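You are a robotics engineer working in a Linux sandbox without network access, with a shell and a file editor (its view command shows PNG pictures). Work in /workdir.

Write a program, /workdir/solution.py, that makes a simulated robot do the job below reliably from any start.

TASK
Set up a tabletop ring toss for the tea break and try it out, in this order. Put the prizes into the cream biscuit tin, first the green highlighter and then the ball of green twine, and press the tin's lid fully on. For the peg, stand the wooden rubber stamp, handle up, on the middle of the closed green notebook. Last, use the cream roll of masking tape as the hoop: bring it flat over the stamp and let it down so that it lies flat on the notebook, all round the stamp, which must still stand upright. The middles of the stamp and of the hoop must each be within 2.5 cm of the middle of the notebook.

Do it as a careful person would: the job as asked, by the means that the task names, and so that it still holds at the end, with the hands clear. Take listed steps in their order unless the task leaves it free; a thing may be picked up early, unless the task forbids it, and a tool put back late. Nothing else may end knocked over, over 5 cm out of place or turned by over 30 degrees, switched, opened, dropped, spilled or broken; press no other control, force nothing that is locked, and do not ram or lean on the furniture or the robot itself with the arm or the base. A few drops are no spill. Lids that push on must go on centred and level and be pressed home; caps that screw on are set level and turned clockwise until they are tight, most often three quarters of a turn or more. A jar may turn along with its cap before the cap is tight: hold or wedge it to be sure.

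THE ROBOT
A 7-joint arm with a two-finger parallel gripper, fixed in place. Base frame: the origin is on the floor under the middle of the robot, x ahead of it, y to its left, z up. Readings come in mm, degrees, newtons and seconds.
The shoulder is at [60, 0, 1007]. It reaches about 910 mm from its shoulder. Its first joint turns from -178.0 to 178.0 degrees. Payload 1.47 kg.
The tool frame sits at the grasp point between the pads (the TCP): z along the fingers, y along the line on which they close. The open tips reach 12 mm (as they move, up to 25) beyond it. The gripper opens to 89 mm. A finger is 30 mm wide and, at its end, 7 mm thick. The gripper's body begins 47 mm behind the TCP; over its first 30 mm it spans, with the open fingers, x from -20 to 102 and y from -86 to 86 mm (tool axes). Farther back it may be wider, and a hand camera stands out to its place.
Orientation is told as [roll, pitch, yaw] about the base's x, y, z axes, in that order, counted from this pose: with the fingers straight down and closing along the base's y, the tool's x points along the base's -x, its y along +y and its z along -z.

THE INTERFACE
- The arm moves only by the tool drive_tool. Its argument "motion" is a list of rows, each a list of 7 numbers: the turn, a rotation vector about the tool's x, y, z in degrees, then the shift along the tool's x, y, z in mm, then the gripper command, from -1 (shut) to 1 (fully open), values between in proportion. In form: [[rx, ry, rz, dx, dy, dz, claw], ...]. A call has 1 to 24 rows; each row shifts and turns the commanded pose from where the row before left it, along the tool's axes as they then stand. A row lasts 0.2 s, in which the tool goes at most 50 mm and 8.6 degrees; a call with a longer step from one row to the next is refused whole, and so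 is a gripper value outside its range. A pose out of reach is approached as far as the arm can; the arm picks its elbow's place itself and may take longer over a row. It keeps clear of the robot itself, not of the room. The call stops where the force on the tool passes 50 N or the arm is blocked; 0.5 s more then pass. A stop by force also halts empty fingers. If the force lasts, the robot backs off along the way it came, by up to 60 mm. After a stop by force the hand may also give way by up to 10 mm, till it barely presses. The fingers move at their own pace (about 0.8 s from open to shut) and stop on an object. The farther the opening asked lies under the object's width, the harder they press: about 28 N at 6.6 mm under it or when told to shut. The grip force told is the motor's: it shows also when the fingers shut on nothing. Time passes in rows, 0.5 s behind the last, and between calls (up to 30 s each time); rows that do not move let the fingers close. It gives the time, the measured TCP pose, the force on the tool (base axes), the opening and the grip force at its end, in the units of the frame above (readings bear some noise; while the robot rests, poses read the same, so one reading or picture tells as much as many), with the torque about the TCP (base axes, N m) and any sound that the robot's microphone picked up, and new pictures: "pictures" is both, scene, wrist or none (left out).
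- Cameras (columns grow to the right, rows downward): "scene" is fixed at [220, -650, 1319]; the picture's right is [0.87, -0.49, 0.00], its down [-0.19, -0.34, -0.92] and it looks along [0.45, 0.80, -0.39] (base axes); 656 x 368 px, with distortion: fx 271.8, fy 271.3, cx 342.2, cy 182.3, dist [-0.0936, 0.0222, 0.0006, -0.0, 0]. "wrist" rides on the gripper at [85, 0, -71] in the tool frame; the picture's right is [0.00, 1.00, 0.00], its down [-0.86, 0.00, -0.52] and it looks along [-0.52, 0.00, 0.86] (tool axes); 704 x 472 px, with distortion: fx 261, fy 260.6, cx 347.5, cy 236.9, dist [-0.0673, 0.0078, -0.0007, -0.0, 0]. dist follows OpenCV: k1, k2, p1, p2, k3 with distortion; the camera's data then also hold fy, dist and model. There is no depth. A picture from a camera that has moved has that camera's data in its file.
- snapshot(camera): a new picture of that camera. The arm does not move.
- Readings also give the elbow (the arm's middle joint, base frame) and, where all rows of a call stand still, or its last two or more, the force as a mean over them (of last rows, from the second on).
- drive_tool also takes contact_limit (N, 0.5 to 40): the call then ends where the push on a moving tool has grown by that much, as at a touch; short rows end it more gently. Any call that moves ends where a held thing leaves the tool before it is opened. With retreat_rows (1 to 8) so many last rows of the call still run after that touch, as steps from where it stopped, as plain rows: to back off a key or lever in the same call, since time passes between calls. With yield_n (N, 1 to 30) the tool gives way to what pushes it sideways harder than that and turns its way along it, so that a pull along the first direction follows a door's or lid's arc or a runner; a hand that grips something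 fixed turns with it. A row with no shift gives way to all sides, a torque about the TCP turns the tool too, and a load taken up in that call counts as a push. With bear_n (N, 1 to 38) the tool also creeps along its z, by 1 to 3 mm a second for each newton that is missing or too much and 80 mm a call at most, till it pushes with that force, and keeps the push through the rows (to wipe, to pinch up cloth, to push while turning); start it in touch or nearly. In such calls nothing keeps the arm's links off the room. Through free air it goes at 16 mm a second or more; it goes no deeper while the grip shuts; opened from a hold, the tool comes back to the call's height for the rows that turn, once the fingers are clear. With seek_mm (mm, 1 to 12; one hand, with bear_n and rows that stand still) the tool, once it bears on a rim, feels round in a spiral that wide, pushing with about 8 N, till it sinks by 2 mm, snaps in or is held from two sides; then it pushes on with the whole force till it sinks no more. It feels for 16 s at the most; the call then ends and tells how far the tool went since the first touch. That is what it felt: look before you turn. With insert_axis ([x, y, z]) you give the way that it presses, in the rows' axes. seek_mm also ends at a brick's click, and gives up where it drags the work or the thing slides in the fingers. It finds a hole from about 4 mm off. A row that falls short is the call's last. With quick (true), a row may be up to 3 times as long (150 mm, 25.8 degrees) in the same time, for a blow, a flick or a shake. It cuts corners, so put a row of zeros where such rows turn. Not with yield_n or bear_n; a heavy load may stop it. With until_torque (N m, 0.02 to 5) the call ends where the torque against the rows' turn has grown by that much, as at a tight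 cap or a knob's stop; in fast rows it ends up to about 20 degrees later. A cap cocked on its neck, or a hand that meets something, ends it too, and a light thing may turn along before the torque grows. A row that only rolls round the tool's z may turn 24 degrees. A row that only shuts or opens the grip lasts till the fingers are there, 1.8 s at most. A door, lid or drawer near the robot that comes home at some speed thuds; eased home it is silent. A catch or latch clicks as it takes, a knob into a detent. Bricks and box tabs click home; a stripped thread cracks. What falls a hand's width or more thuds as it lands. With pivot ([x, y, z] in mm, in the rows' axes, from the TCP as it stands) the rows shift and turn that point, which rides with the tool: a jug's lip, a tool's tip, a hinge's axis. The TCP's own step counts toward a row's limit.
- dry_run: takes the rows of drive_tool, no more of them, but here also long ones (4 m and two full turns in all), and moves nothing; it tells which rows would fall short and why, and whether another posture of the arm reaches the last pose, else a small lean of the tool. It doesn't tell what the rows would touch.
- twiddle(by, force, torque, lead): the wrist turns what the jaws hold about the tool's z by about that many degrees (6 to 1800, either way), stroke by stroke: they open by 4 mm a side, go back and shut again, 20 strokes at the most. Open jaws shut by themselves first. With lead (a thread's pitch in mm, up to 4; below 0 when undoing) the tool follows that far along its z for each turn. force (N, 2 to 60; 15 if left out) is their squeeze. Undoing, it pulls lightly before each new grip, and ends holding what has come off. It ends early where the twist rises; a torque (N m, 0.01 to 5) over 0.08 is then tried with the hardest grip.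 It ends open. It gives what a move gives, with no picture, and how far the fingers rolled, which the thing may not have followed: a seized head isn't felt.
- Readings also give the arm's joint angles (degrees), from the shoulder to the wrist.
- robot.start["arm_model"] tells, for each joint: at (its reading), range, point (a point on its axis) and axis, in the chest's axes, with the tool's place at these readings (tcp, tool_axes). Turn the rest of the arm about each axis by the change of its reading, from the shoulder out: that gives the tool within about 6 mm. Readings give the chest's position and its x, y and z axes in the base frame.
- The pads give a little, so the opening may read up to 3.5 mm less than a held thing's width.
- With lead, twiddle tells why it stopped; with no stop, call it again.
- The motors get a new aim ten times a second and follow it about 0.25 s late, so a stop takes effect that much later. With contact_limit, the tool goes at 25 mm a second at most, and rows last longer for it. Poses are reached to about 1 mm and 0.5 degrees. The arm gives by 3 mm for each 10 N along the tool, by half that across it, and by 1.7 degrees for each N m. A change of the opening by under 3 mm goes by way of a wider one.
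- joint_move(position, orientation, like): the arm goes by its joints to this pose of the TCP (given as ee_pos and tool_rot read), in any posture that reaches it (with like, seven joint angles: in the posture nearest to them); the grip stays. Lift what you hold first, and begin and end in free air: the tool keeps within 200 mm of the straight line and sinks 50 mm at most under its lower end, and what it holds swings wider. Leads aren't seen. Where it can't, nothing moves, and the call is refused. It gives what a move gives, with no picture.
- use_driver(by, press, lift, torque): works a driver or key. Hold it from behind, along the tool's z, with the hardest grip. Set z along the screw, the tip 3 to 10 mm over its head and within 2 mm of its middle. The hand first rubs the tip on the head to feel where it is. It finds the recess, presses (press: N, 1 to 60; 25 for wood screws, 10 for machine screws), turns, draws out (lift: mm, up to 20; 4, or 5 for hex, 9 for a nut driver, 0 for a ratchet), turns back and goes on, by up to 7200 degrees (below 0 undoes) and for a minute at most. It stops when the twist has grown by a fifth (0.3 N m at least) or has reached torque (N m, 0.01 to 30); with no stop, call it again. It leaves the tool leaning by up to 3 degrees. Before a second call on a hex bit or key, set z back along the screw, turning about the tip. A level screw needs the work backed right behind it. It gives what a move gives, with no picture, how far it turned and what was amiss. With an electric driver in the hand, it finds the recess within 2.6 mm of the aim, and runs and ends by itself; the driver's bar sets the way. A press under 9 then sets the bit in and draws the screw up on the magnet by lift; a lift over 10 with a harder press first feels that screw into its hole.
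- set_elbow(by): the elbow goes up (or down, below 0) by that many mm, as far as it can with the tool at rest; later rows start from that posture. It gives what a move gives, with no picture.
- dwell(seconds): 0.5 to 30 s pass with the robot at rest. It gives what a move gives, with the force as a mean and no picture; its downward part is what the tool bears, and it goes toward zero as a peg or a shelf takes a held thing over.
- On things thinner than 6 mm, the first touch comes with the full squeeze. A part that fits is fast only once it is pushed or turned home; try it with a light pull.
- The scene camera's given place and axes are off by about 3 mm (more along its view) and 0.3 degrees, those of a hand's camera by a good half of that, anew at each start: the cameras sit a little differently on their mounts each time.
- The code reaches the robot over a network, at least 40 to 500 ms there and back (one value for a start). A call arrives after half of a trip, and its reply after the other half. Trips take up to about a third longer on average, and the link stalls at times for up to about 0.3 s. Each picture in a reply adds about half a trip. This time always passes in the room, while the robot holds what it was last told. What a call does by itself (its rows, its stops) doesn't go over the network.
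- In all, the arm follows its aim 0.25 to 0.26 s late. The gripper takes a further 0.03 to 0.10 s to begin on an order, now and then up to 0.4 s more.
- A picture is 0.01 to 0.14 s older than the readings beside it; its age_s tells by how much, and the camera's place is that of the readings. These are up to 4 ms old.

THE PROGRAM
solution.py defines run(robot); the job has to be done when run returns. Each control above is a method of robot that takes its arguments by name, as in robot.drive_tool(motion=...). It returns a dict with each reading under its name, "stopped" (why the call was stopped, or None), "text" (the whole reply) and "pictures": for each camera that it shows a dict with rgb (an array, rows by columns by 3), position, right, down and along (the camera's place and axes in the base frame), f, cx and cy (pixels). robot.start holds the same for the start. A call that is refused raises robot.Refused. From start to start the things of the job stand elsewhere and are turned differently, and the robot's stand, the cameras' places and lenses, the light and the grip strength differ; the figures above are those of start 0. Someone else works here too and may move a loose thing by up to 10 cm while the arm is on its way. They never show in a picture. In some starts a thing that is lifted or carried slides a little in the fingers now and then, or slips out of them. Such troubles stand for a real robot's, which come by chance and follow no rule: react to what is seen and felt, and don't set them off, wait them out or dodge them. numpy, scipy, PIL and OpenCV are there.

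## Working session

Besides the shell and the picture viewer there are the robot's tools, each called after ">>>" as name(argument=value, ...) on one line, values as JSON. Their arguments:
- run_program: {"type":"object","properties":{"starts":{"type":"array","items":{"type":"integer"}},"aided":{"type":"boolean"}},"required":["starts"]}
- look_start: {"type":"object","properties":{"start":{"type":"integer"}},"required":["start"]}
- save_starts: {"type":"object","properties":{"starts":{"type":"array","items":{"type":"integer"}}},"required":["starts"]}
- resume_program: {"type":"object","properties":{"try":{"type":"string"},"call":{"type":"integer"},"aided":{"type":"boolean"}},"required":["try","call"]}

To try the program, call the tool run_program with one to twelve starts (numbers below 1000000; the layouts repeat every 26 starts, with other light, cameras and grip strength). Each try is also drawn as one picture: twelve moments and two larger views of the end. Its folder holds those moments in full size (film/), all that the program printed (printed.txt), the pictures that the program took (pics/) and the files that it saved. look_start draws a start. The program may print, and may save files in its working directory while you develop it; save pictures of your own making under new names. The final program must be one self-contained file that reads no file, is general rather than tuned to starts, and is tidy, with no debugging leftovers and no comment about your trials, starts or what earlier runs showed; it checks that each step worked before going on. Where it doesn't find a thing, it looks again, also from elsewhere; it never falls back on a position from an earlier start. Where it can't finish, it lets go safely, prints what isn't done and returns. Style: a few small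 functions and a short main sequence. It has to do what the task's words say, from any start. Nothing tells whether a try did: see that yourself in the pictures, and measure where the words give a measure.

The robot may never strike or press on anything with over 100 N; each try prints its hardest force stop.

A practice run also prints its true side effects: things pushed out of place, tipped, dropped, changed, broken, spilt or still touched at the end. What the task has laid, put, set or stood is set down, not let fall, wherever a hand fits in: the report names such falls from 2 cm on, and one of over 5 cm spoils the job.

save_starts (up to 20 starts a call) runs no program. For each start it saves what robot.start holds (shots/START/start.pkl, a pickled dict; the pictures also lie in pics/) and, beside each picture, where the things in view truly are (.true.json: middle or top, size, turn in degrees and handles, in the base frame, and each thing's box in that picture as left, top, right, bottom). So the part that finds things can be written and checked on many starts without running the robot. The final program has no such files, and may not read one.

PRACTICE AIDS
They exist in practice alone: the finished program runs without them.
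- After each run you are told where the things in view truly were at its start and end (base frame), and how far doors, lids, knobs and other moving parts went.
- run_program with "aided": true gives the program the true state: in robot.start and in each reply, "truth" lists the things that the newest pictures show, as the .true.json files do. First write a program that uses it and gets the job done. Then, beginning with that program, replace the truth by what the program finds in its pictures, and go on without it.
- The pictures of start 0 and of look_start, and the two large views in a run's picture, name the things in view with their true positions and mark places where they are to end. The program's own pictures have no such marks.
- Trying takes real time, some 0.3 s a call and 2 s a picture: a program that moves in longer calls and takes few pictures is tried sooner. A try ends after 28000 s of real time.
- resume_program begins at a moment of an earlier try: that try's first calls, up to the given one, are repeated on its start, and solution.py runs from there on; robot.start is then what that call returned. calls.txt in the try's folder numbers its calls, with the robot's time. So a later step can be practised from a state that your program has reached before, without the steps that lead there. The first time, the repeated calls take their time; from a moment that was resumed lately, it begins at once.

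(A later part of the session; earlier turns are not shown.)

>>> run_program(starts=[28,30,33,37,39,40,41,42,43,44,45,47])

```text
start 28: the program ran to its end; ended at 253 s after 164 calls; force stops 0; side effects: stamp tipped; picture: runs/015_start28/film.png
truly, at the start (base frame, mm): highlighter middle [187.0, 380.0, 758.0], turned 37.0 degrees; biscuit tin middle [422.0, 476.0, 792.0], turned -38.0 degrees; ball of twine middle [273.0, 366.0, 785.0], turned 45.0 degrees; rubber stamp middle [543.0, 361.0, 789.0], turned -45.0 degrees; notebook middle [463.0, 189.0, 756.0], turned -138.0 degrees; masking tape middle [668.0, -99.0, 762.0], turned -179.0 degrees; desk fan vanes middle [695.0, 568.0, 1015.0], turned to -0.0 degrees (shut 0.0, open 180.0)
truly, at the end (base frame, mm): biscuit tin middle [423.0, 478.0, 792.0], turned -39.0 degrees; rubber stamp middle [412.0, 212.0, 779.0], turned -116.0 degrees; notebook middle [463.0, 189.0, 756.0], turned -138.0 degrees; masking tape middle [668.0, -99.0, 762.0], turned -179.0 degrees; lid middle [423.0, 478.0, 838.0], turned -73.0 degrees; order card middle [707.0, 212.0, 750.0], turned -43.0 degrees; desk fan speed dial middle [675.0, 548.0, 797.0], turned to 0.0 degrees (shut 0.0, open 120.0)
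truly, parts that move: desk fan vanes turns from 0 (shut) to 180 (open) degrees: -0 at the start, -0 to -0 on the way, -0 at the end; desk fan speed dial turns from 0 (shut) to 120 (open) degrees: 0 at the start, 0 to 0 on the way, 0 at the end; top green box blank left dust flap turns from 90 (shut) to 0 (open) degrees: 0 at the start, 0 to 0 on the way, 0 at the end; green box blank left dust flap turns from 90 (shut) to 0 (open) degrees: 0 at the start, 0 to 0 on the way, 0 at the end; green box blank left dust flap turns from 90 (shut) to 0 (open) degrees: 0 at the start, 0 to 0 on the way, 0 at the end; top green box blank tuck flap turns from 90 (shut) to 0 (open) degrees: -0.1 at the start, -0.1 to -0.1 on the way, -0.1 at the end; green box blank tuck flap turns from 90 (shut) to 0 (open) degrees: -0.1 at the start, -0.1 to -0.1 on the way, -0.1 at the end; green box blank tuck flap turns from 90 (shut) to 0 (open) degrees: 0 at the start, 0 to 0 on the way, 0 at the end
Trying again: the stamp slipped out of the fingers
Trying again: the stamp is no longer where it was
Trying again: the stamp is no longer where it was
Trying again: the arm fell short
Trying again: the arm fell short
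Trying again: the arm fell short
Trying again: the arm fell short
Trying again: the arm fell short
Trying again: the arm fell short
Trying again: the arm fell short
Trying again: the arm fell short
Trying again: the arm fell short
Trying again: the arm fell short
Trying again: the arm fell short
Trying again: the arm fell short
Not done: stand the stamp on the notebook; lay the tape round the stamp

start 30: the program ran to its end; ended at 221 s after 148 calls; force stops 0; side effects: none; picture: runs/015_start30/film.png
truly, at the start (base frame, mm): highlighter middle [410.0, 355.0, 758.0], turned 28.0 degrees; biscuit tin middle [600.0, 290.0, 792.0], turned -90.0 degrees; ball of twine middle [342.0, 229.0, 785.0], turned 85.0 degrees; rubber stamp middle [750.0, -127.0, 789.0], turned -90.0 degrees; notebook middle [457.0, 21.0, 756.0], turned 13.0 degrees; masking tape middle [382.0, -298.0, 762.0], turned 159.0 degrees; lid middle [450.0, 510.0, 767.0], turned -90.0 degrees
truly, at the end (base frame, mm): biscuit tin middle [602.0, 292.0, 792.0], turned -90.0 degrees; rubber stamp middle [459.0, 22.0, 802.0], turned -45.0 degrees; notebook middle [457.0, 21.0, 756.0], turned 13.0 degrees; masking tape middle [459.0, 22.0, 775.0], turned 156.0 degrees; order card middle [600.0, -150.0, 750.0], turned -88.0 degrees; lid middle [603.0, 293.0, 837.0], turned -107.0 degrees; ink pad middle [599.0, -305.0, 757.0], turned -90.0 degrees; desk fan speed dial middle [815.0, 110.0, 797.0], turned to 0.0 degrees (shut 0.0, open 120.0); round sticker middle [746.0, -197.0, 751.0], turned -90.0 degrees; ink pad lid middle [671.0, -305.0, 752.0], turned to 180.0 degrees (shut 0.0, open 180.0); round sticker middle [746.0, -235.0, 751.0], turned -90.0 degrees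; desk fan vanes middle [843.0, 110.0, 1015.0], turned to -0.0 degrees (shut 0.0, open 180.0); round sticker middle [784.0, -197.0, 751.0], turned -90.0 degrees; backing card of the stickers middle [765.0, -235.0, 750.0], turned -90.0 degrees
truly, parts that move: desk fan vanes turns from 0 (shut) to 180 (open) degrees: -0 at the start, -0 to -0 on the way, -0 at the end; top green box blank left dust flap turns from 90 (shut) to 0 (open) degrees: 0 at the start, 0 to 0 on the way, 0 at the end; desk fan speed dial turns from 0 (shut) to 120 (open) degrees: 0 at the start, 0 to 0 on the way, 0 at the end; top green box blank tuck flap turns from 90 (shut) to 0 (open) degrees: -0.1 at the start, -0.1 to -0.1 on the way, -0.1 at the end; green box blank tuck flap turns from 90 (shut) to 0 (open) degrees: 0 at the start, 0 to 0 on the way, 0 at the end; green box blank tuck flap turns from 90 (shut) to 0 (open) degrees: -0 at the start, -0 to -0 on the way, -0 at the end; top green box blank left back hook flap turns from 90 (shut) to 0 (open) degrees: -0 at the start, -0 to -0 on the way, -0 at the end; green box blank left back hook flap turns from 90 (shut) to 0 (open) degrees: -0 at the start, -0 to -0 on the way, -0 at the end
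The ring toss is set up and tried out.

start 33: the program ran to its end; ended at 228 s after 139 calls; force stops 0; side effects: none; picture: runs/015_start33/film.png
truly, at the start (base frame, mm): highlighter middle [235.0, 392.0, 758.0], turned 34.0 degrees; biscuit tin middle [428.0, 463.0, 792.0], turned -38.0 degrees; ball of twine middle [314.0, 289.0, 785.0], turned -159.0 degrees; rubber stamp middle [594.0, 519.0, 789.0], turned -45.0 degrees; notebook middle [491.0, 200.0, 756.0], turned 118.0 degrees; masking tape middle [741.0, -92.0, 762.0], turned -44.0 degrees
truly, at the end (base frame, mm): biscuit tin middle [427.0, 464.0, 792.0], turned -38.0 degrees; rubber stamp middle [489.0, 200.0, 802.0], turned -15.0 degrees; notebook middle [491.0, 200.0, 756.0], turned 118.0 degrees; masking tape middle [491.0, 199.0, 775.0], turned -47.0 degrees; lid middle [427.0, 464.0, 838.0], turned -65.0 degrees; order card middle [742.0, 177.0, 750.0], turned -43.0 degrees; desk fan speed dial middle [710.0, 513.0, 797.0], turned to 0.0 degrees (shut 0.0, open 120.0); ink pad middle [851.0, 67.0, 757.0], turned -45.0 degrees
truly, parts that move: top green box blank left dust flap turns from 90 (shut) to 0 (open) degrees: 0 at the start, 0 to 0 on the way, 0 at the end; top green box blank tuck flap turns from 90 (shut) to 0 (open) degrees: -0.1 at the start, -0.1 to -0.1 on the way, -0.1 at the end; green box blank tuck flap turns from 90 (shut) to 0 (open) degrees: -0.1 at the start, -0.1 to -0.1 on the way, -0.1 at the end; green box blank tuck flap turns from 90 (shut) to 0 (open) degrees: 0 at the start, 0 to 0 on the way, 0 at the end; green box blank tuck flap turns from 90 (shut) to 0 (open) degrees: 0 at the start, 0 to 0 on the way, 0 at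 the end; desk fan speed dial turns from 0 (shut) to 120 (open) degrees: 0 at the start, 0 to 0 on the way, 0 at the end; green box blank tuck flap turns from 90 (shut) to 0 (open) degrees: -0 at the start, -0 to -0 on the way, -0 at the end; top green box blank left back hook flap turns from 90 (shut) to 0 (open) degrees: -0 at the start, -0 to -0 on the way, -0 at the end
The ring toss is set up and tried out.

start 37: the program ran to its end; ended at 195 s after 121 calls; force stops 0; side effects: none; picture: runs/015_start37/film.png
truly, at the start (base frame, mm): highlighter middle [472.0, 34.0, 758.0], turned -93.0 degrees; biscuit tin middle [726.0, 59.0, 792.0], turned -163.0 degrees; ball of twine middle [532.0, 151.0, 785.0], turned 176.0 degrees; rubber stamp middle [879.0, -79.0, 789.0], turned -90.0 degrees; notebook middle [571.0, -238.0, 756.0], turned 13.0 degrees; masking tape middle [496.0, -543.0, 762.0], turned 31.0 degrees; lid middle [600.0, 310.0, 767.0], turned -90.0 degrees
truly, at the end (base frame, mm): biscuit tin middle [727.0, 58.0, 792.0], turned -163.0 degrees; rubber stamp middle [575.0, -242.0, 802.0], turned -168.0 degrees; notebook middle [571.0, -238.0, 756.0], turned 13.0 degrees; masking tape middle [575.0, -242.0, 775.0], turned 94.0 degrees; order card middle [750.0, -350.0, 750.0], turned -88.0 degrees; lid middle [727.0, 58.0, 838.0], turned -111.0 degrees; ink pad middle [749.0, -505.0, 757.0], turned -90.0 degrees; ink pad lid middle [821.0, -505.0, 752.0], turned to 180.0 degrees (shut 0.0, open 180.0); round sticker middle [896.0, -397.0, 751.0], turned -90.0 degrees
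truly, parts that move: top green box blank left dust flap turns from 90 (shut) to 0 (open) degrees: 0 at the start, 0 to 0 on the way, 0 at the end; desk fan speed dial turns from 0 (shut) to 120 (open) degrees: 0 at the start, 0 to 0 on the way, 0 at the end; top green box blank tuck flap turns from 90 (shut) to 0 (open) degrees: -0.1 at the start, -0.1 to -0.1 on the way, -0.1 at the end; green box blank tuck flap turns from 90 (shut) to 0 (open) degrees: 0 at the start, 0 to 0 on the way, 0 at the end; green box blank tuck flap turns from 90 (shut) to 0 (open) degrees: -0 at the start, -0 to -0 on the way, -0 at the end; desk fan vanes turns from 0 (shut) to 180 (open) degrees: -0 at the start, -0 to -0 on the way, -0 at the end; top green box blank left back hook flap turns from 90 (shut) to 0 (open) degrees: -0 at the start, -0 to -0 on the way, -0 at the end; green box blank left back hook flap turns from 90 (shut) to 0 (open) degrees: -0 at the start, -0 to -0 on the way, -0 at the end
The ring toss is set up and tried out.

start 39: the program ran to its end; ended at 248 s after 142 calls; force stops 0; side effects: none; picture: runs/015_start39/film.png
truly, at the start (base frame, mm): highlighter middle [210.0, 448.0, 758.0], turned -130.0 degrees; biscuit tin middle [457.0, 523.0, 792.0], turned 129.0 degrees; ball of twine middle [269.0, 270.0, 785.0], turned 51.0 degrees; rubber stamp middle [604.0, 285.0, 789.0], turned -45.0 degrees; notebook middle [428.0, 163.0, 756.0], turned 47.0 degrees; masking tape middle [708.0, 12.0, 762.0], turned 155.0 degrees; lid middle [134.0, 573.0, 767.0], turned -45.0 degrees
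truly, at the end (base frame, mm): biscuit tin middle [456.0, 524.0, 792.0], turned 129.0 degrees; rubber stamp middle [429.0, 165.0, 802.0], turned -16.0 degrees; notebook middle [428.0, 163.0, 756.0], turned 47.0 degrees; masking tape middle [428.0, 168.0, 775.0], turned 135.0 degrees; order card middle [707.0, 212.0, 750.0], turned -43.0 degrees; lid middle [456.0, 524.0, 838.0], turned -77.0 degrees; ink pad middle [816.0, 102.0, 757.0], turned -45.0 degrees
truly, parts that move: desk fan speed dial turns from 0 (shut) to 120 (open) degrees: 0 at the start, 0 to 0 on the way, 0 at the end; top green box blank left dust flap turns from 90 (shut) to 0 (open) degrees: 0 at the start, 0 to 0 on the way, 0 at the end; desk fan vanes turns from 0 (shut) to 180 (open) degrees: -0 at the start, -0 to -0 on the way, -0 at the end; top green box blank left back hook flap turns from 90 (shut) to 0 (open) degrees: -0 at the start, -0 to -0 on the way, -0 at the end; top green box blank tuck flap turns from 90 (shut) to 0 (open) degrees: -0.1 at the start, -0.1 to -0.1 on the way, -0.1 at the end; green box blank tuck flap turns from 90 (shut) to 0 (open) degrees: -0.1 at the start, -0.1 to -0.1 on the way, -0.1 at the end; green box blank left back hook flap turns from 90 (shut) to 0 (open) degrees: -0 at the start, -0 to -0 on the way, -0 at the end; green box blank tuck flap turns from 90 (shut) to 0 (open) degrees: 0 at the start, 0 to 0 on the way, 0 at the end
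The ring toss is set up and tried out.

start 40: the program ran to its end; ended at 395 s after 215 calls; force stops 0; side effects: none; picture: runs/015_start40/film.png
truly, at the start (base frame, mm): highlighter middle [279.0, 356.0, 758.0], turned 35.0 degrees; biscuit tin middle [467.0, 523.0, 792.0], turned -45.0 degrees; ball of twine middle [332.0, 296.0, 785.0], turned -34.0 degrees; rubber stamp middle [694.0, 162.0, 789.0], turned -45.0 degrees; notebook middle [541.0, 257.0, 756.0], turned -62.0 degrees; masking tape middle [764.0, -113.0, 762.0], turned 18.0 degrees; lid middle [205.0, 573.0, 767.0], turned -45.0 degrees; top green box blank tuck flap middle [308.0, 750.0, 758.0], turned to -0.1 degrees (shut 90.0, open 0.0); green box blank tuck flap middle [308.0, 750.0, 757.0], turned to -0.1 degrees (shut 90.0, open 0.0)
truly, at the end (base frame, mm): biscuit tin middle [466.0, 520.0, 792.0], turned -45.0 degrees; rubber stamp middle [542.0, 254.0, 802.0], turned 0.0 degrees; notebook middle [541.0, 257.0, 756.0], turned -62.0 degrees; masking tape middle [543.0, 255.0, 775.0], turned 30.0 degrees; lid middle [466.0, 520.0, 838.0], turned -69.0 degrees; order card middle [778.0, 212.0, 750.0], turned -43.0 degrees; desk fan speed dial middle [746.0, 548.0, 797.0], turned to 0.0 degrees (shut 0.0, open 120.0); ink pad middle [887.0, 102.0, 757.0], turned -45.0 degrees
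truly, parts that move: top green box blank tuck flap turns from 90 (shut) to 0 (open) degrees: -0.1 at the start, -0.1 to -0.1 on the way, -0.1 at the end; green box blank tuck flap turns from 90 (shut) to 0 (open) degrees: -0.1 at the start, -0.1 to -0.1 on the way, -0.1 at the end; top green box blank left dust flap turns from 90 (shut) to 0 (open) degrees: 0 at the start, 0 to 0 on the way, 0 at the end; green box blank tuck flap turns from 90 (shut) to 0 (open) degrees: -0.1 at the start, -0.1 to -0.1 on the way, -0.1 at the end; green box blank tuck flap turns from 90 (shut) to 0 (open) degrees: 0 at the start, 0 to 0 on the way, 0 at the end; green box blank tuck flap turns from 90 (shut) to 0 (open) degrees: 0 at the start, 0 to 0 on the way, 0 at the end; desk fan speed dial turns from 0 (shut) to 120 (open) degrees: 0 at the start, 0 to 0 on the way, 0 at the end; top green box blank lid turns from 90 (shut) to 0 (open) degrees: 0 at the start, 0 to 0 on the way, 0 at the end
Trying again: the highlighter doesn't come to rest at the right height
Trying again: the highlighter doesn't come to rest at the right height
The ring toss is set up and tried out.

start 41: the program ran to its end; ended at 658 s after 453 calls; force stops 0; side effects: highlighter on the floor; highlighter was dropped, not set down; highlighter was let fall 75 cm into its place; picture: runs/015_start41/film.png
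truly, at the start (base frame, mm): highlighter middle [196.0, 431.0, 758.0], turned -116.0 degrees; biscuit tin middle [431.0, 559.0, 792.0], turned -45.0 degrees; ball of twine middle [324.0, 342.0, 785.0], turned -153.0 degrees; rubber stamp middle [610.0, 509.0, 789.0], turned -45.0 degrees; notebook middle [444.0, 211.0, 756.0], turned -42.0 degrees; masking tape middle [621.0, 331.0, 762.0], turned -68.0 degrees; lid middle [169.0, 608.0, 767.0], turned -45.0 degrees
truly, at the end (base frame, mm): highlighter middle [95.0, 363.0, 8.0], turned -135.0 degrees; biscuit tin middle [431.0, 559.0, 792.0], turned -45.0 degrees; ball of twine middle [324.0, 342.0, 785.0], turned -153.0 degrees; rubber stamp middle [610.0, 509.0, 789.0], turned -45.0 degrees; notebook middle [444.0, 211.0, 756.0], turned -42.0 degrees; masking tape middle [621.0, 331.0, 762.0], turned -68.0 degrees
truly, parts that move: top green box blank tuck flap turns from 90 (shut) to 0 (open) degrees: -0.1 at the start, -0.1 to -0.1 on the way, -0.1 at the end; green box blank tuck flap turns from 90 (shut) to 0 (open) degrees: -0.1 at the start, -0.1 to -0.1 on the way, -0.1 at the end; green box blank tuck flap turns from 90 (shut) to 0 (open) degrees: 0 at the start, 0 to 0 on the way, 0 at the end; desk fan speed dial turns from 0 (shut) to 120 (open) degrees: 0 at the start, 0 to 0 on the way, 0 at the end; green box blank tuck flap turns from 90 (shut) to 0 (open) degrees: 0 at the start, 0 to 0 on the way, 0 at the end; top green box blank lid turns from 90 (shut) to 0 (open) degrees: 0 at the start, 0 to 0 on the way, 0 at the end; desk fan vanes turns from 0 (shut) to 180 (open) degrees: -0 at the start, -0 to -0 on the way, -0 at the end; top green box blank left dust flap turns from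 90 (shut) to 0 (open) degrees: 0 at the start, 0 to 0 on the way, 0 at the end
Trying again: stopped in row 1: the held thing left the tool; the commanded pose is now the measured one
Trying again: can't find the highlighter
Trying again: can't find the highlighter
Trying again: can't find the highlighter
Trying again: can't find the highlighter
Trying again: can't find the highlighter
Trying again: can't find the highlighter
Trying again: can't find the highlighter
Trying again: can't find the highlighter
Trying again: can't find the highlighter
Trying again: can't find the highlighter
Trying again: can't find the highlighter
Trying again: can't find the highlighter
Trying again: can't find the highlighter
Trying again: can't find the highlighter
Not done: put the highlighter into the tin; put the twine into the tin; press the lid on; stand the stamp on the notebook; lay the tape round the stamp

start 42: the program ran to its end; ended at 635 s after 431 calls; force stops 0; side effects: none; picture: runs/015_start42/film.png
truly, at the start (base frame, mm): highlighter middle [467.0, 122.0, 758.0], turned 31.0 degrees; biscuit tin middle [678.0, 78.0, 792.0], turned -4.0 degrees; ball of twine middle [513.0, -8.0, 785.0], turned 17.0 degrees; rubber stamp middle [830.0, -304.0, 789.0], turned -90.0 degrees; notebook middle [559.0, -295.0, 756.0], turned 11.0 degrees; masking tape middle [511.0, -506.0, 762.0], turned -83.0 degrees; lid middle [550.0, 310.0, 767.0], turned -90.0 degrees
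truly, at the end (base frame, mm): highlighter middle [683.0, 105.0, 762.0], turned 14.0 degrees; biscuit tin middle [678.0, 78.0, 792.0], turned -4.0 degrees; ball of twine middle [686.0, 46.0, 789.0], turned -62.0 degrees; rubber stamp middle [830.0, -304.0, 789.0], turned -90.0 degrees; notebook middle [559.0, -295.0, 756.0], turned 11.0 degrees; masking tape middle [511.0, -506.0, 762.0], turned -83.0 degrees; lid middle [601.0, 218.0, 812.0], turned -103.0 degrees
truly, parts that move: top green box blank left dust flap turns from 90 (shut) to 0 (open) degrees: 0 at the start, 0 to 0 on the way, 0 at the end; top green box blank tuck flap turns from 90 (shut) to 0 (open) degrees: -0.1 at the start, -0.1 to -0.1 on the way, -0.1 at the end; desk fan speed dial turns from 0 (shut) to 120 (open) degrees: 0 at the start, 0 to 0 on the way, 0 at the end; green box blank tuck flap turns from 90 (shut) to 0 (open) degrees: 0 at the start, 0 to 0 on the way, 0 at the end; green box blank tuck flap turns from 90 (shut) to 0 (open) degrees: -0 at the start, -0 to -0 on the way, -0 at the end; top green box blank left back hook flap turns from 90 (shut) to 0 (open) degrees: -0 at the start, -0 to -0 on the way, -0 at the end; green box blank left back hook flap turns from 90 (shut) to 0 (open) degrees: -0 at the start, -0 to -0 on the way, -0 at the end; green box blank tuck flap turns from 90 (shut) to 0 (open) degrees: 0 at the start, 0 to 0 on the way, 0 at the end
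Trying again: stopped in row 7: the held thing left the tool; the commanded pose is now the measured one
Trying again: can't find the lid
Trying again: can't find the lid
Trying again: can't find the lid
Trying again: can't find the lid
Trying again: can't find the lid
Trying again: can't find the lid
Trying again: can't find the lid
Trying again: can't find the lid
Trying again: can't find the lid
Trying again: can't find the lid
Trying again: can't find the lid
Trying again: can't find the lid
Trying again: can't find the lid
Trying again: can't find the lid
Not done: press the lid on; stand the stamp on the notebook; lay the tape round the stamp

start 43: the program ran to its end; ended at 248 s after 148 calls; force stops 0; side effects: none; picture: runs/015_start43/film.png
truly, at the start (base frame, mm): highlighter middle [312.0, 417.0, 758.0], turned -166.0 degrees; biscuit tin middle [466.0, 523.0, 792.0], turned -45.0 degrees; ball of twine middle [360.0, 332.0, 785.0], turned -45.0 degrees; rubber stamp middle [564.0, 361.0, 789.0], turned -45.0 degrees; notebook middle [504.0, 190.0, 756.0], turned -177.0 degrees; masking tape middle [723.0, -74.0, 762.0], turned 55.0 degrees
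truly, at the end (base frame, mm): biscuit tin middle [467.0, 526.0, 792.0], turned -45.0 degrees; rubber stamp middle [501.0, 191.0, 802.0], turned -14.0 degrees; notebook middle [504.0, 190.0, 756.0], turned -177.0 degrees; masking tape middle [501.0, 194.0, 775.0], turned 49.0 degrees; order card middle [778.0, 212.0, 750.0], turned -43.0 degrees; lid middle [467.0, 526.0, 838.0], turned -71.0 degrees
truly, parts that move: top green box blank left dust flap turns from 90 (shut) to 0 (open) degrees: 0 at the start, 0 to 0 on the way, 0 at the end; top green box blank tuck flap turns from 90 (shut) to 0 (open) degrees: -0.1 at the start, -0.1 to -0.1 on the way, -0.1 at the end; green box blank tuck flap turns from 90 (shut) to 0 (open) degrees: 0 at the start, 0 to 0 on the way, 0 at the end; green box blank tuck flap turns from 90 (shut) to 0 (open) degrees: -0 at the start, -0 to -0 on the way, -0 at the end; desk fan speed dial turns from 0 (shut) to 120 (open) degrees: 0 at the start, 0 to 0 on the way, 0 at the end; top green box blank left back hook flap turns from 90 (shut) to 0 (open) degrees: -0 at the start, -0 to -0 on the way, -0 at the end; green box blank tuck flap turns from 90 (shut) to 0 (open) degrees: 0 at the start, 0 to 0 on the way, 0 at the end; top green box blank lid turns from 90 (shut) to 0 (open) degrees: 0 at the start, 0 to 0 on the way, 0 at the end
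The ring toss is set up and tried out.

start 44: the program ran to its end; ended at 250 s after 150 calls; force stops 0; side effects: none; picture: runs/015_start44/film.png
truly, at the start (base frame, mm): highlighter middle [410.0, 439.0, 758.0], turned -4.0 degrees; biscuit tin middle [619.0, 362.0, 792.0], turned 24.0 degrees; ball of twine middle [354.0, 355.0, 785.0], turned 110.0 degrees; rubber stamp middle [738.0, -16.0, 789.0], turned -90.0 degrees; notebook middle [388.0, 155.0, 756.0], turned 4.0 degrees; masking tape middle [429.0, -209.0, 762.0], turned 147.0 degrees; order card middle [600.0, -50.0, 750.0], turned -88.0 degrees
truly, at the end (base frame, mm): biscuit tin middle [622.0, 364.0, 792.0], turned 24.0 degrees; rubber stamp middle [389.0, 148.0, 802.0], turned -34.0 degrees; notebook middle [388.0, 155.0, 756.0], turned 4.0 degrees; masking tape middle [389.0, 148.0, 775.0], turned 156.0 degrees; order card middle [585.0, -51.0, 750.0], turned -90.0 degrees; lid middle [622.0, 364.0, 838.0], turned -116.0 degrees; ink pad middle [599.0, -205.0, 757.0], turned -90.0 degrees
truly, parts that move: desk fan vanes turns from 0 (shut) to 180 (open) degrees: -0 at the start, -0 to -0 on the way, -0 at the end; desk fan speed dial turns from 0 (shut) to 120 (open) degrees: 0 at the start, 0 to 0 on the way, 0 at the end; top green box blank left dust flap turns from 90 (shut) to 0 (open) degrees: 0 at the start, 0 to 0 on the way, 0 at the end; top green box blank left back hook flap turns from 90 (shut) to 0 (open) degrees: -0 at the start, -0 to -0 on the way, -0 at the end; top green box blank tuck flap turns from 90 (shut) to 0 (open) degrees: -0.1 at the start, -0.1 to -0.1 on the way, -0.1 at the end; green box blank left back hook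 flap turns from 90 (shut) to 0 (open) degrees: -0 at the start, -0 to -0 on the way, -0 at the end; green box blank left back hook flap turns from 90 (shut) to 0 (open) degrees: -0 at the start, -0 to -0 on the way, -0 at the end; green box blank tuck flap turns from 90 (shut) to 0 (open) degrees: 0 at the start, 0 to 0 on the way, 0 at the end
Trying again: stopped in row 5: the held thing left the tool; the commanded pose is now the measured one
Trying again: stopped in row 1: the held thing left the tool; the commanded pose is now the measured one
The ring toss is set up and tried out.

start 45: the program ran to its end; ended at 214 s after 129 calls; force stops 0; side effects: none; picture: runs/015_start45/film.png
truly, at the start (base frame, mm): highlighter middle [228.0, 378.0, 758.0], turned -145.0 degrees; biscuit tin middle [464.0, 514.0, 792.0], turned -130.0 degrees; ball of twine middle [358.0, 342.0, 785.0], turned 110.0 degrees; rubber stamp middle [607.0, 422.0, 789.0], turned -45.0 degrees; notebook middle [472.0, 212.0, 756.0], turned -49.0 degrees; masking tape middle [730.0, -17.0, 762.0], turned 168.0 degrees
truly, at the end (base frame, mm): biscuit tin middle [466.0, 517.0, 792.0], turned -129.0 degrees; rubber stamp middle [473.0, 212.0, 802.0], turned -121.0 degrees; notebook middle [472.0, 212.0, 756.0], turned -49.0 degrees; masking tape middle [474.0, 212.0, 775.0], turned -131.0 degrees; lid middle [466.0, 518.0, 837.0], turned -70.0 degrees; order card middle [742.0, 248.0, 750.0], turned -43.0 degrees; ink pad middle [851.0, 138.0, 757.0], turned -45.0 degrees
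truly, parts that move: desk fan speed dial turns from 0 (shut) to 120 (open) degrees: 0 at the start, 0 to 0 on the way, 0 at the end; top green box blank left dust flap turns from 90 (shut) to 0 (open) degrees: 0 at the start, 0 to 0 on the way, 0 at the end; green box blank left dust flap turns from 90 (shut) to 0 (open) degrees: 0 at the start, 0 to 0 on the way, 0 at the end; green box blank left dust flap turns from 90 (shut) to 0 (open) degrees: 0 at the start, 0 to 0 on the way, 0 at the end; desk fan vanes turns from 0 (shut) to 180 (open) degrees: -0 at the start, -0 to -0 on the way, -0 at the end; top green box blank tuck flap turns from 90 (shut) to 0 (open) degrees: -0.1 at the start, -0.1 to -0.1 on the way, -0.1 at the end; green box blank tuck flap turns from 90 (shut) to 0 (open) degrees: -0.1 at the start, -0.1 to -0.1 on the way, -0.1 at the end; green box blank tuck flap turns from 90 (shut) to 0 (open) degrees: 0 at the start, 0 to 0 on the way, 0 at the end
The ring toss is set up and tried out.

start 47: the program ran to its end; ended at 198 s after 126 calls; force stops 0; side effects: none; picture: runs/015_start47/film.png
truly, at the start (base frame, mm): highlighter middle [167.0, 408.0, 758.0], turned -31.0 degrees; biscuit tin middle [402.0, 528.0, 792.0], turned 133.0 degrees; ball of twine middle [273.0, 332.0, 785.0], turned -32.0 degrees; rubber stamp middle [611.0, 496.0, 789.0], turned -45.0 degrees; notebook middle [491.0, 299.0, 756.0], turned 114.0 degrees; masking tape middle [771.0, 11.0, 762.0], turned -156.0 degrees; lid middle [169.0, 608.0, 767.0], turned -45.0 degrees
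truly, at the end (base frame, mm): biscuit tin middle [403.0, 530.0, 792.0], turned 133.0 degrees; rubber stamp middle [490.0, 301.0, 802.0], turned -15.0 degrees; notebook middle [491.0, 299.0, 756.0], turned 114.0 degrees; masking tape middle [489.0, 301.0, 775.0], turned -167.0 degrees; lid middle [403.0, 531.0, 837.0], turned -69.0 degrees; order card middle [742.0, 248.0, 750.0], turned -43.0 degrees; desk fan speed dial middle [710.0, 583.0, 797.0], turned to 0.0 degrees (shut 0.0, open 120.0)
truly, parts that move: top green box blank left dust flap turns from 90 (shut) to 0 (open) degrees: 0 at the start, 0 to 0 on the way, 0 at the end; top green box blank tuck flap turns from 90 (shut) to 0 (open) degrees: -0.1 at the start, -0.1 to -0.1 on the way, -0.1 at the end; green box blank tuck flap turns from 90 (shut) to 0 (open) degrees: -0.1 at the start, -0.1 to -0.1 on the way, -0.1 at the end; green box blank tuck flap turns from 90 (shut) to 0 (open) degrees: 0 at the start, 0 to 0 on the way, 0 at the end; green box blank tuck flap turns from 90 (shut) to 0 (open) degrees: 0 at the start, 0 to 0 on the way, 0 at the end; desk fan speed dial turns from 0 (shut) to 120 (open) degrees: 0 at the start, 0 to 0 on the way, 0 at the end; top green box blank lid turns from 90 (shut) to 0 (open) degrees: 0 at the start, 0 to 0 on the way, 0 at the end; top green box blank left back hook flap turns from 90 (shut) to 0 (open) degrees: -0 at the start, -0 to -0 on the way, -0 at the end
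The ring toss is set up and tried out.
```

```bash
cd /workdir && sed -n 15,50p runs/015_start41/out.txt | cut -c1-260; echo; grep -n -B14 -A22 "MISHAP the stamp slipped" runs/015_start28/out.txt | cut -c1-260
```

```text
  t21.1 find>travel>go n1 p[386.6, 490.8, 895.6] F[0.1, -0.8, 0.3] w88.6 f0.0 q[54, 13, 2, 127, -1, 9, 1] e1280  
  VIEW 3 move>seen_in_place>find
      refit tin score 0.88 share 1.00 at [431.8 560.  750. ] moved [ 1. -0.  0.] turned 0.1 tilt 0.0
  t23.5 find>travel>go n7 p[182.6, 390.0, 898.7] F[0.9, 0.0, -0.6] w88.6 f0.0 q[64, -19, 10, 158, 8, 17, -5] e1299  
  t24.3 find>travel>go n1 p[183.0, 391.5, 901.4] F[-0.1, -0.2, -0.2] w88.6 f0.1 q[64, -19, 10, 157, 8, 18, -5] e1299  
  VIEW 4 move>seen_in_place>find
      refit highlighter score 0.98 share 1.00 at [194.7 428.2 750. ] moved [-1.5 -2.6  0. ] turned 0.1 tilt 0.0
    best_grasp highlighter cost 0.7 choice 7 cpu 0.0
  t26.6 pick>travel>go n4 p[193.7, 423.4, 895.2] F[0.1, -0.4, -1.4] w33.8 f0.1 q[58, -6, 15, 139, 0, 37, 7] e1303  
  VIEW 5 move>pick>aim_at
      refit highlighter score 0.99 share 1.00 at [194.5 427.4 750. ] moved [-0.2 -0.9  0. ] turned 0.1 tilt 0.0
  t31.3 move>pick>come_down n19 p[193.8, 424.2, 804.1] F[-0.5, -0.5, 0.3] w33.8 f0.1 q[57, 7, 15, 143, -8, 20, 14] e1291  
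  VIEW 6 move>pick>aim_at
      refit highlighter score 0.99 share 1.00 at [194.9 426.8 750. ] moved [ 0.3 -0.6  0. ] turned 0.2 tilt 0.0
  t33.9 move>pick>come_down n9 p[193.2, 423.6, 780.3] F[-0.7, -0.1, 0.1] w33.8 f0.3 q[58, 11, 13, 143, -13, 16, 18] e1284  
  VIEW 7 move>pick>aim_at
      refit highlighter score 0.99 share 1.00 at [194.8 426.2 750. ] moved [-0.1 -0.6  0. ] turned 0.1 tilt 0.0
  t35.4 move>pick>grip n1 p[193.0, 423.5, 780.2] F[-1.6, -0.3, -0.4] w16.9 f26.1 q[58, 11, 13, 143, -13, 16, 18] e1284  
  t37.0 pick>rise>go n5 p[194.0, 421.8, 900.4] F[1.0, -0.1, 0.0] w6.1 f2.4 q[56, -7, 17, 139, 1, 38, 7] e1304  
  t38.0 pick>rise>go n1 p[193.2, 423.6, 899.7] F[0.7, 1.2, 0.3] w0.0 f21.2 q[56, -6, 17, 138, 1, 38, 8] e1304 STOP ['heard: thud', 'stopped in row 1: the held thing left the tool; the commanded pose is now the measured one']
MISHAP stopped in row 1: the held thing left the tool; the commanded pose is now the measured one
  t40.8 find>travel>go n7 p[386.6, 490.8, 894.4] F[0.7, 0.2, -0.3] w88.7 f0.0 q[47, 13, 9, 126, -7, 10, 6] e1280  
  VIEW 8 move>seen_in_place>find
      refit tin score 0.93 share 1.00 at [431.6 559.8 750. ] moved [-0.2 -0.2  0. ] turned 1.2 tilt 0.0
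  t43.2 find>travel>go n7 p[181.6, 385.7, 901.5] F[-0.7, -0.8, -0.6] w88.7 f0.0 q[54, -21, 21, 158, 18, 19, -13] e1300  
  t44.0 find>travel>go n1 p[183.5, 388.2, 901.1] F[0.4, -0.7, -0.8] w88.7 f0.1 q[54, -20, 21, 157, 18, 20, -13] e1297  
  VIEW 9 move>seen_in_place>find
      refit highlighter score 0.00 share 1.00 at [195.  426.3 750. ] moved [0. 0. 0.] turned 0.0 tilt 0.0
    search highlighter False  cpu 0.2
  t46.8 survey>travel>go n9 p[305.3, 346.5, 1168.2] F[-0.4, -0.7, 0.1] w88.7 f0.0 q[42, -33, 9, 126, 9, 56, -7] e1281  
  t47.6 survey>travel>go n1 p[299.5, 343.5, 1170.5] F[0.2, -1.6, 0.0] w88.7 f0.1 q[42, -34, 9, 126, 9, 57, -7] e1278  
  VIEW 10 move>seen_in_place>find>survey
  t50.1 survey>travel>go n7 p[452.9, 144.6, 1169.6] F[0.1, 0.6, -0.9] w88.7 f0.1 q[24, -34, -3, 126, -3, 56, 2] e1279  
  t50.9 survey>travel>go n1 p[454.2, 143.1, 1170.6] F[-0.2, 0.4, -0.2] w88.7 f0.1 q[24, -34, -3, 126, -2, 56, 2] e1280  
  VIEW 11 move>seen_in_place>find>survey
  t53.3 survey>travel>go n7 p[464.8, -111.0, 1172.6] F[0.2, -0.2, 0.4] w88.7 f0.1 q[4, -34, -13, 125, -12, 58, 10] e1279  

137-  t140.8 pick>rise>go n5 p[543.5, 360.1, 930.5] F[-0.4, 0.1, -0.5] w30.9 f28.2 q[-21, 24, 58, 117, -6, 25, -32] e1264  
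138-  t143.6 bring>travel>go n11 p[457.1, 188.8, 926.7] F[-0.3, -0.2, -1.3] w30.9 f28.2 q[-29, -30, 62, 150, 17, 22, 28] e1273  
139-  t144.3 bring>travel>go n1 p[458.5, 188.6, 930.1] F[0.3, 0.5, -0.4] w30.9 f27.9 q[-29, -30, 62, 150, 17, 23, 28] e1273  
140-  VIEW 29 move>place>bring>check_load
141-      held stamp score 1.00 share 0.47 at [460.8 187.8 858. ] moved [-1.3 -0.2 -2.4] turned 0.5 tilt 0.4
142-      refit notebook score 0.97 share 0.79 at [462.6 186.6 750. ] moved [ 0.7 -0.7  0. ] turned 0.1 tilt 0.0
143-  t145.3 bring>come_down>go n1 p[461.1, 186.3, 930.7] F[-0.4, -0.3, 0.0] w30.9 f28.3 q[-29, -30, 61, 149, 17, 23, 28] e1274  
144-  t148.7 place>bring>come_down n14 p[461.0, 186.7, 862.9] F[-0.1, -0.5, -0.7] w30.9 f27.7 q[-47, -24, 82, 153, 14, 9, 34] e1278  
145-  VIEW 30 move>place>bring>check_load
146-      held stamp score 1.00 share 0.46 at [463.3 185.6 790.3] moved [ 0.  -0.3 -3. ] turned 0.5 tilt 0.8
147-      refit notebook score 0.85 share 0.79 at [463.3 185.8 750. ] moved [ 0.7 -0.7  0. ] turned 0.1 tilt 0.0
148-  t151.1 touch_down>come_down n24 p[462.0, 186.5, 852.5] F[-1.5, 0.1, -0.4] w0.0 f22.7 q[-52, -23, 87, 153, 13, 7, 34] e1276 STOP ['stopped in row 9: the held thing left the tool; the commanded pose is now the measured one']
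149-    touch_down stamp 19.8 cpu 0.0
150-  t152.4 bring>travel>go n4 p[461.4, 185.9, 930.0] F[0.2, 0.1, 0.6] w0.0 f22.6 q[-29, -29, 61, 149, 17, 23, 28] e1273  
151:MISHAP the stamp slipped out of the fingers
152-  t155.3 find>travel>go n7 p[426.8, 168.5, 901.3] F[-0.1, 0.2, -0.9] w88.2 f0.0 q[0, -22, 28, 157, 26, 21, -18] e1297  
153-  VIEW 31 move>seen_in_place>find
154-      refit notebook score 0.98 share 1.00 at [462.2 187.2 750. ] moved [-1.1  1.4  0. ] turned 0.1 tilt 0.0
155-      refit stamp score 0.14 share 1.00 at [463. 196. 750.] moved [-0.  10.4  0. ] turned 18.2 tilt 0.0
156-  VIEW 32 move>seen_in_place>find
157-      refit notebook score 0.98 share 1.00 at [462.1 187.3 750. ] moved [-0.1  0.2  0. ] turned 0.0 tilt 0.0
158-      refit stamp score 0.12 share 1.00 at [453.5 181.7 750. ] moved [-9.6 -3.8  0. ] turned 3.5 tilt 0.0
159-    search stamp True [451.8 194.2 775.5] tilt 87 cpu 0.5
160-  t157.3 find>travel>go n3 p[417.1, 177.0, 902.6] F[-0.1, 0.0, 0.5] w88.2 f0.0 q[1, -23, 29, 157, 25, 23, -18] e1295  
161-  VIEW 33 move>seen_in_place>find
162-      refit notebook score 0.97 share 1.00 at [462.4 187.4 750. ] moved [0.3 0.1 0. ] turned 0.0 tilt 0.0
163-      refit stamp score 0.70 share 1.00 at [452.  194.4 775.5] moved [0.2 0.2 0. ] turned 0.1 tilt 87.0
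164-    best_grasp stamp cost 6.3 choice 0 cpu 0.0
165-  t161.4 pick>travel>go n10 p[383.2, 227.9, 887.1] F[-0.3, -0.6, 0.0] w54.2 f0.0 q[-24, -42, 79, 153, -6, 28, 86] e1229  
166-  VIEW 34 move>pick>aim_at
167-      refit stamp score 0.70 share 1.00 at [455.7 191.6 775.5] moved [ 3.7 -2.8  0. ] turned 0.2 tilt 87.0
168-  t162.5 pick>come_down>go n1 p[385.3, 224.4, 886.8] F[0.5, -0.6, -0.7] w54.2 f0.0 q[-24, -42, 78, 154, -7, 27, 86] e1229  
169-  t165.9 move>pick>come_down n14 p[387.4, 226.1, 819.2] F[0.5, -0.5, 0.1] w54.2 f0.0 q[-39, -44, 97, 155, -6, 16, 93] e1216  
170-  VIEW 35 move>pick>aim_at
171-      refit stamp score 0.55 share 1.00 at [452.8 192.8 775.5] moved [-2.8  1.2  0. ] turned 0.0 tilt 87.0
172-MISHAP the stamp is no longer where it was
173-  t167.2 recover>rise>go n3 p[387.5, 225.5, 887.4] F[-0.4, 0.2, 0.7] w54.2 f0.0 q[-24, -42, 78, 154, -6, 26, 85] e1233  
```

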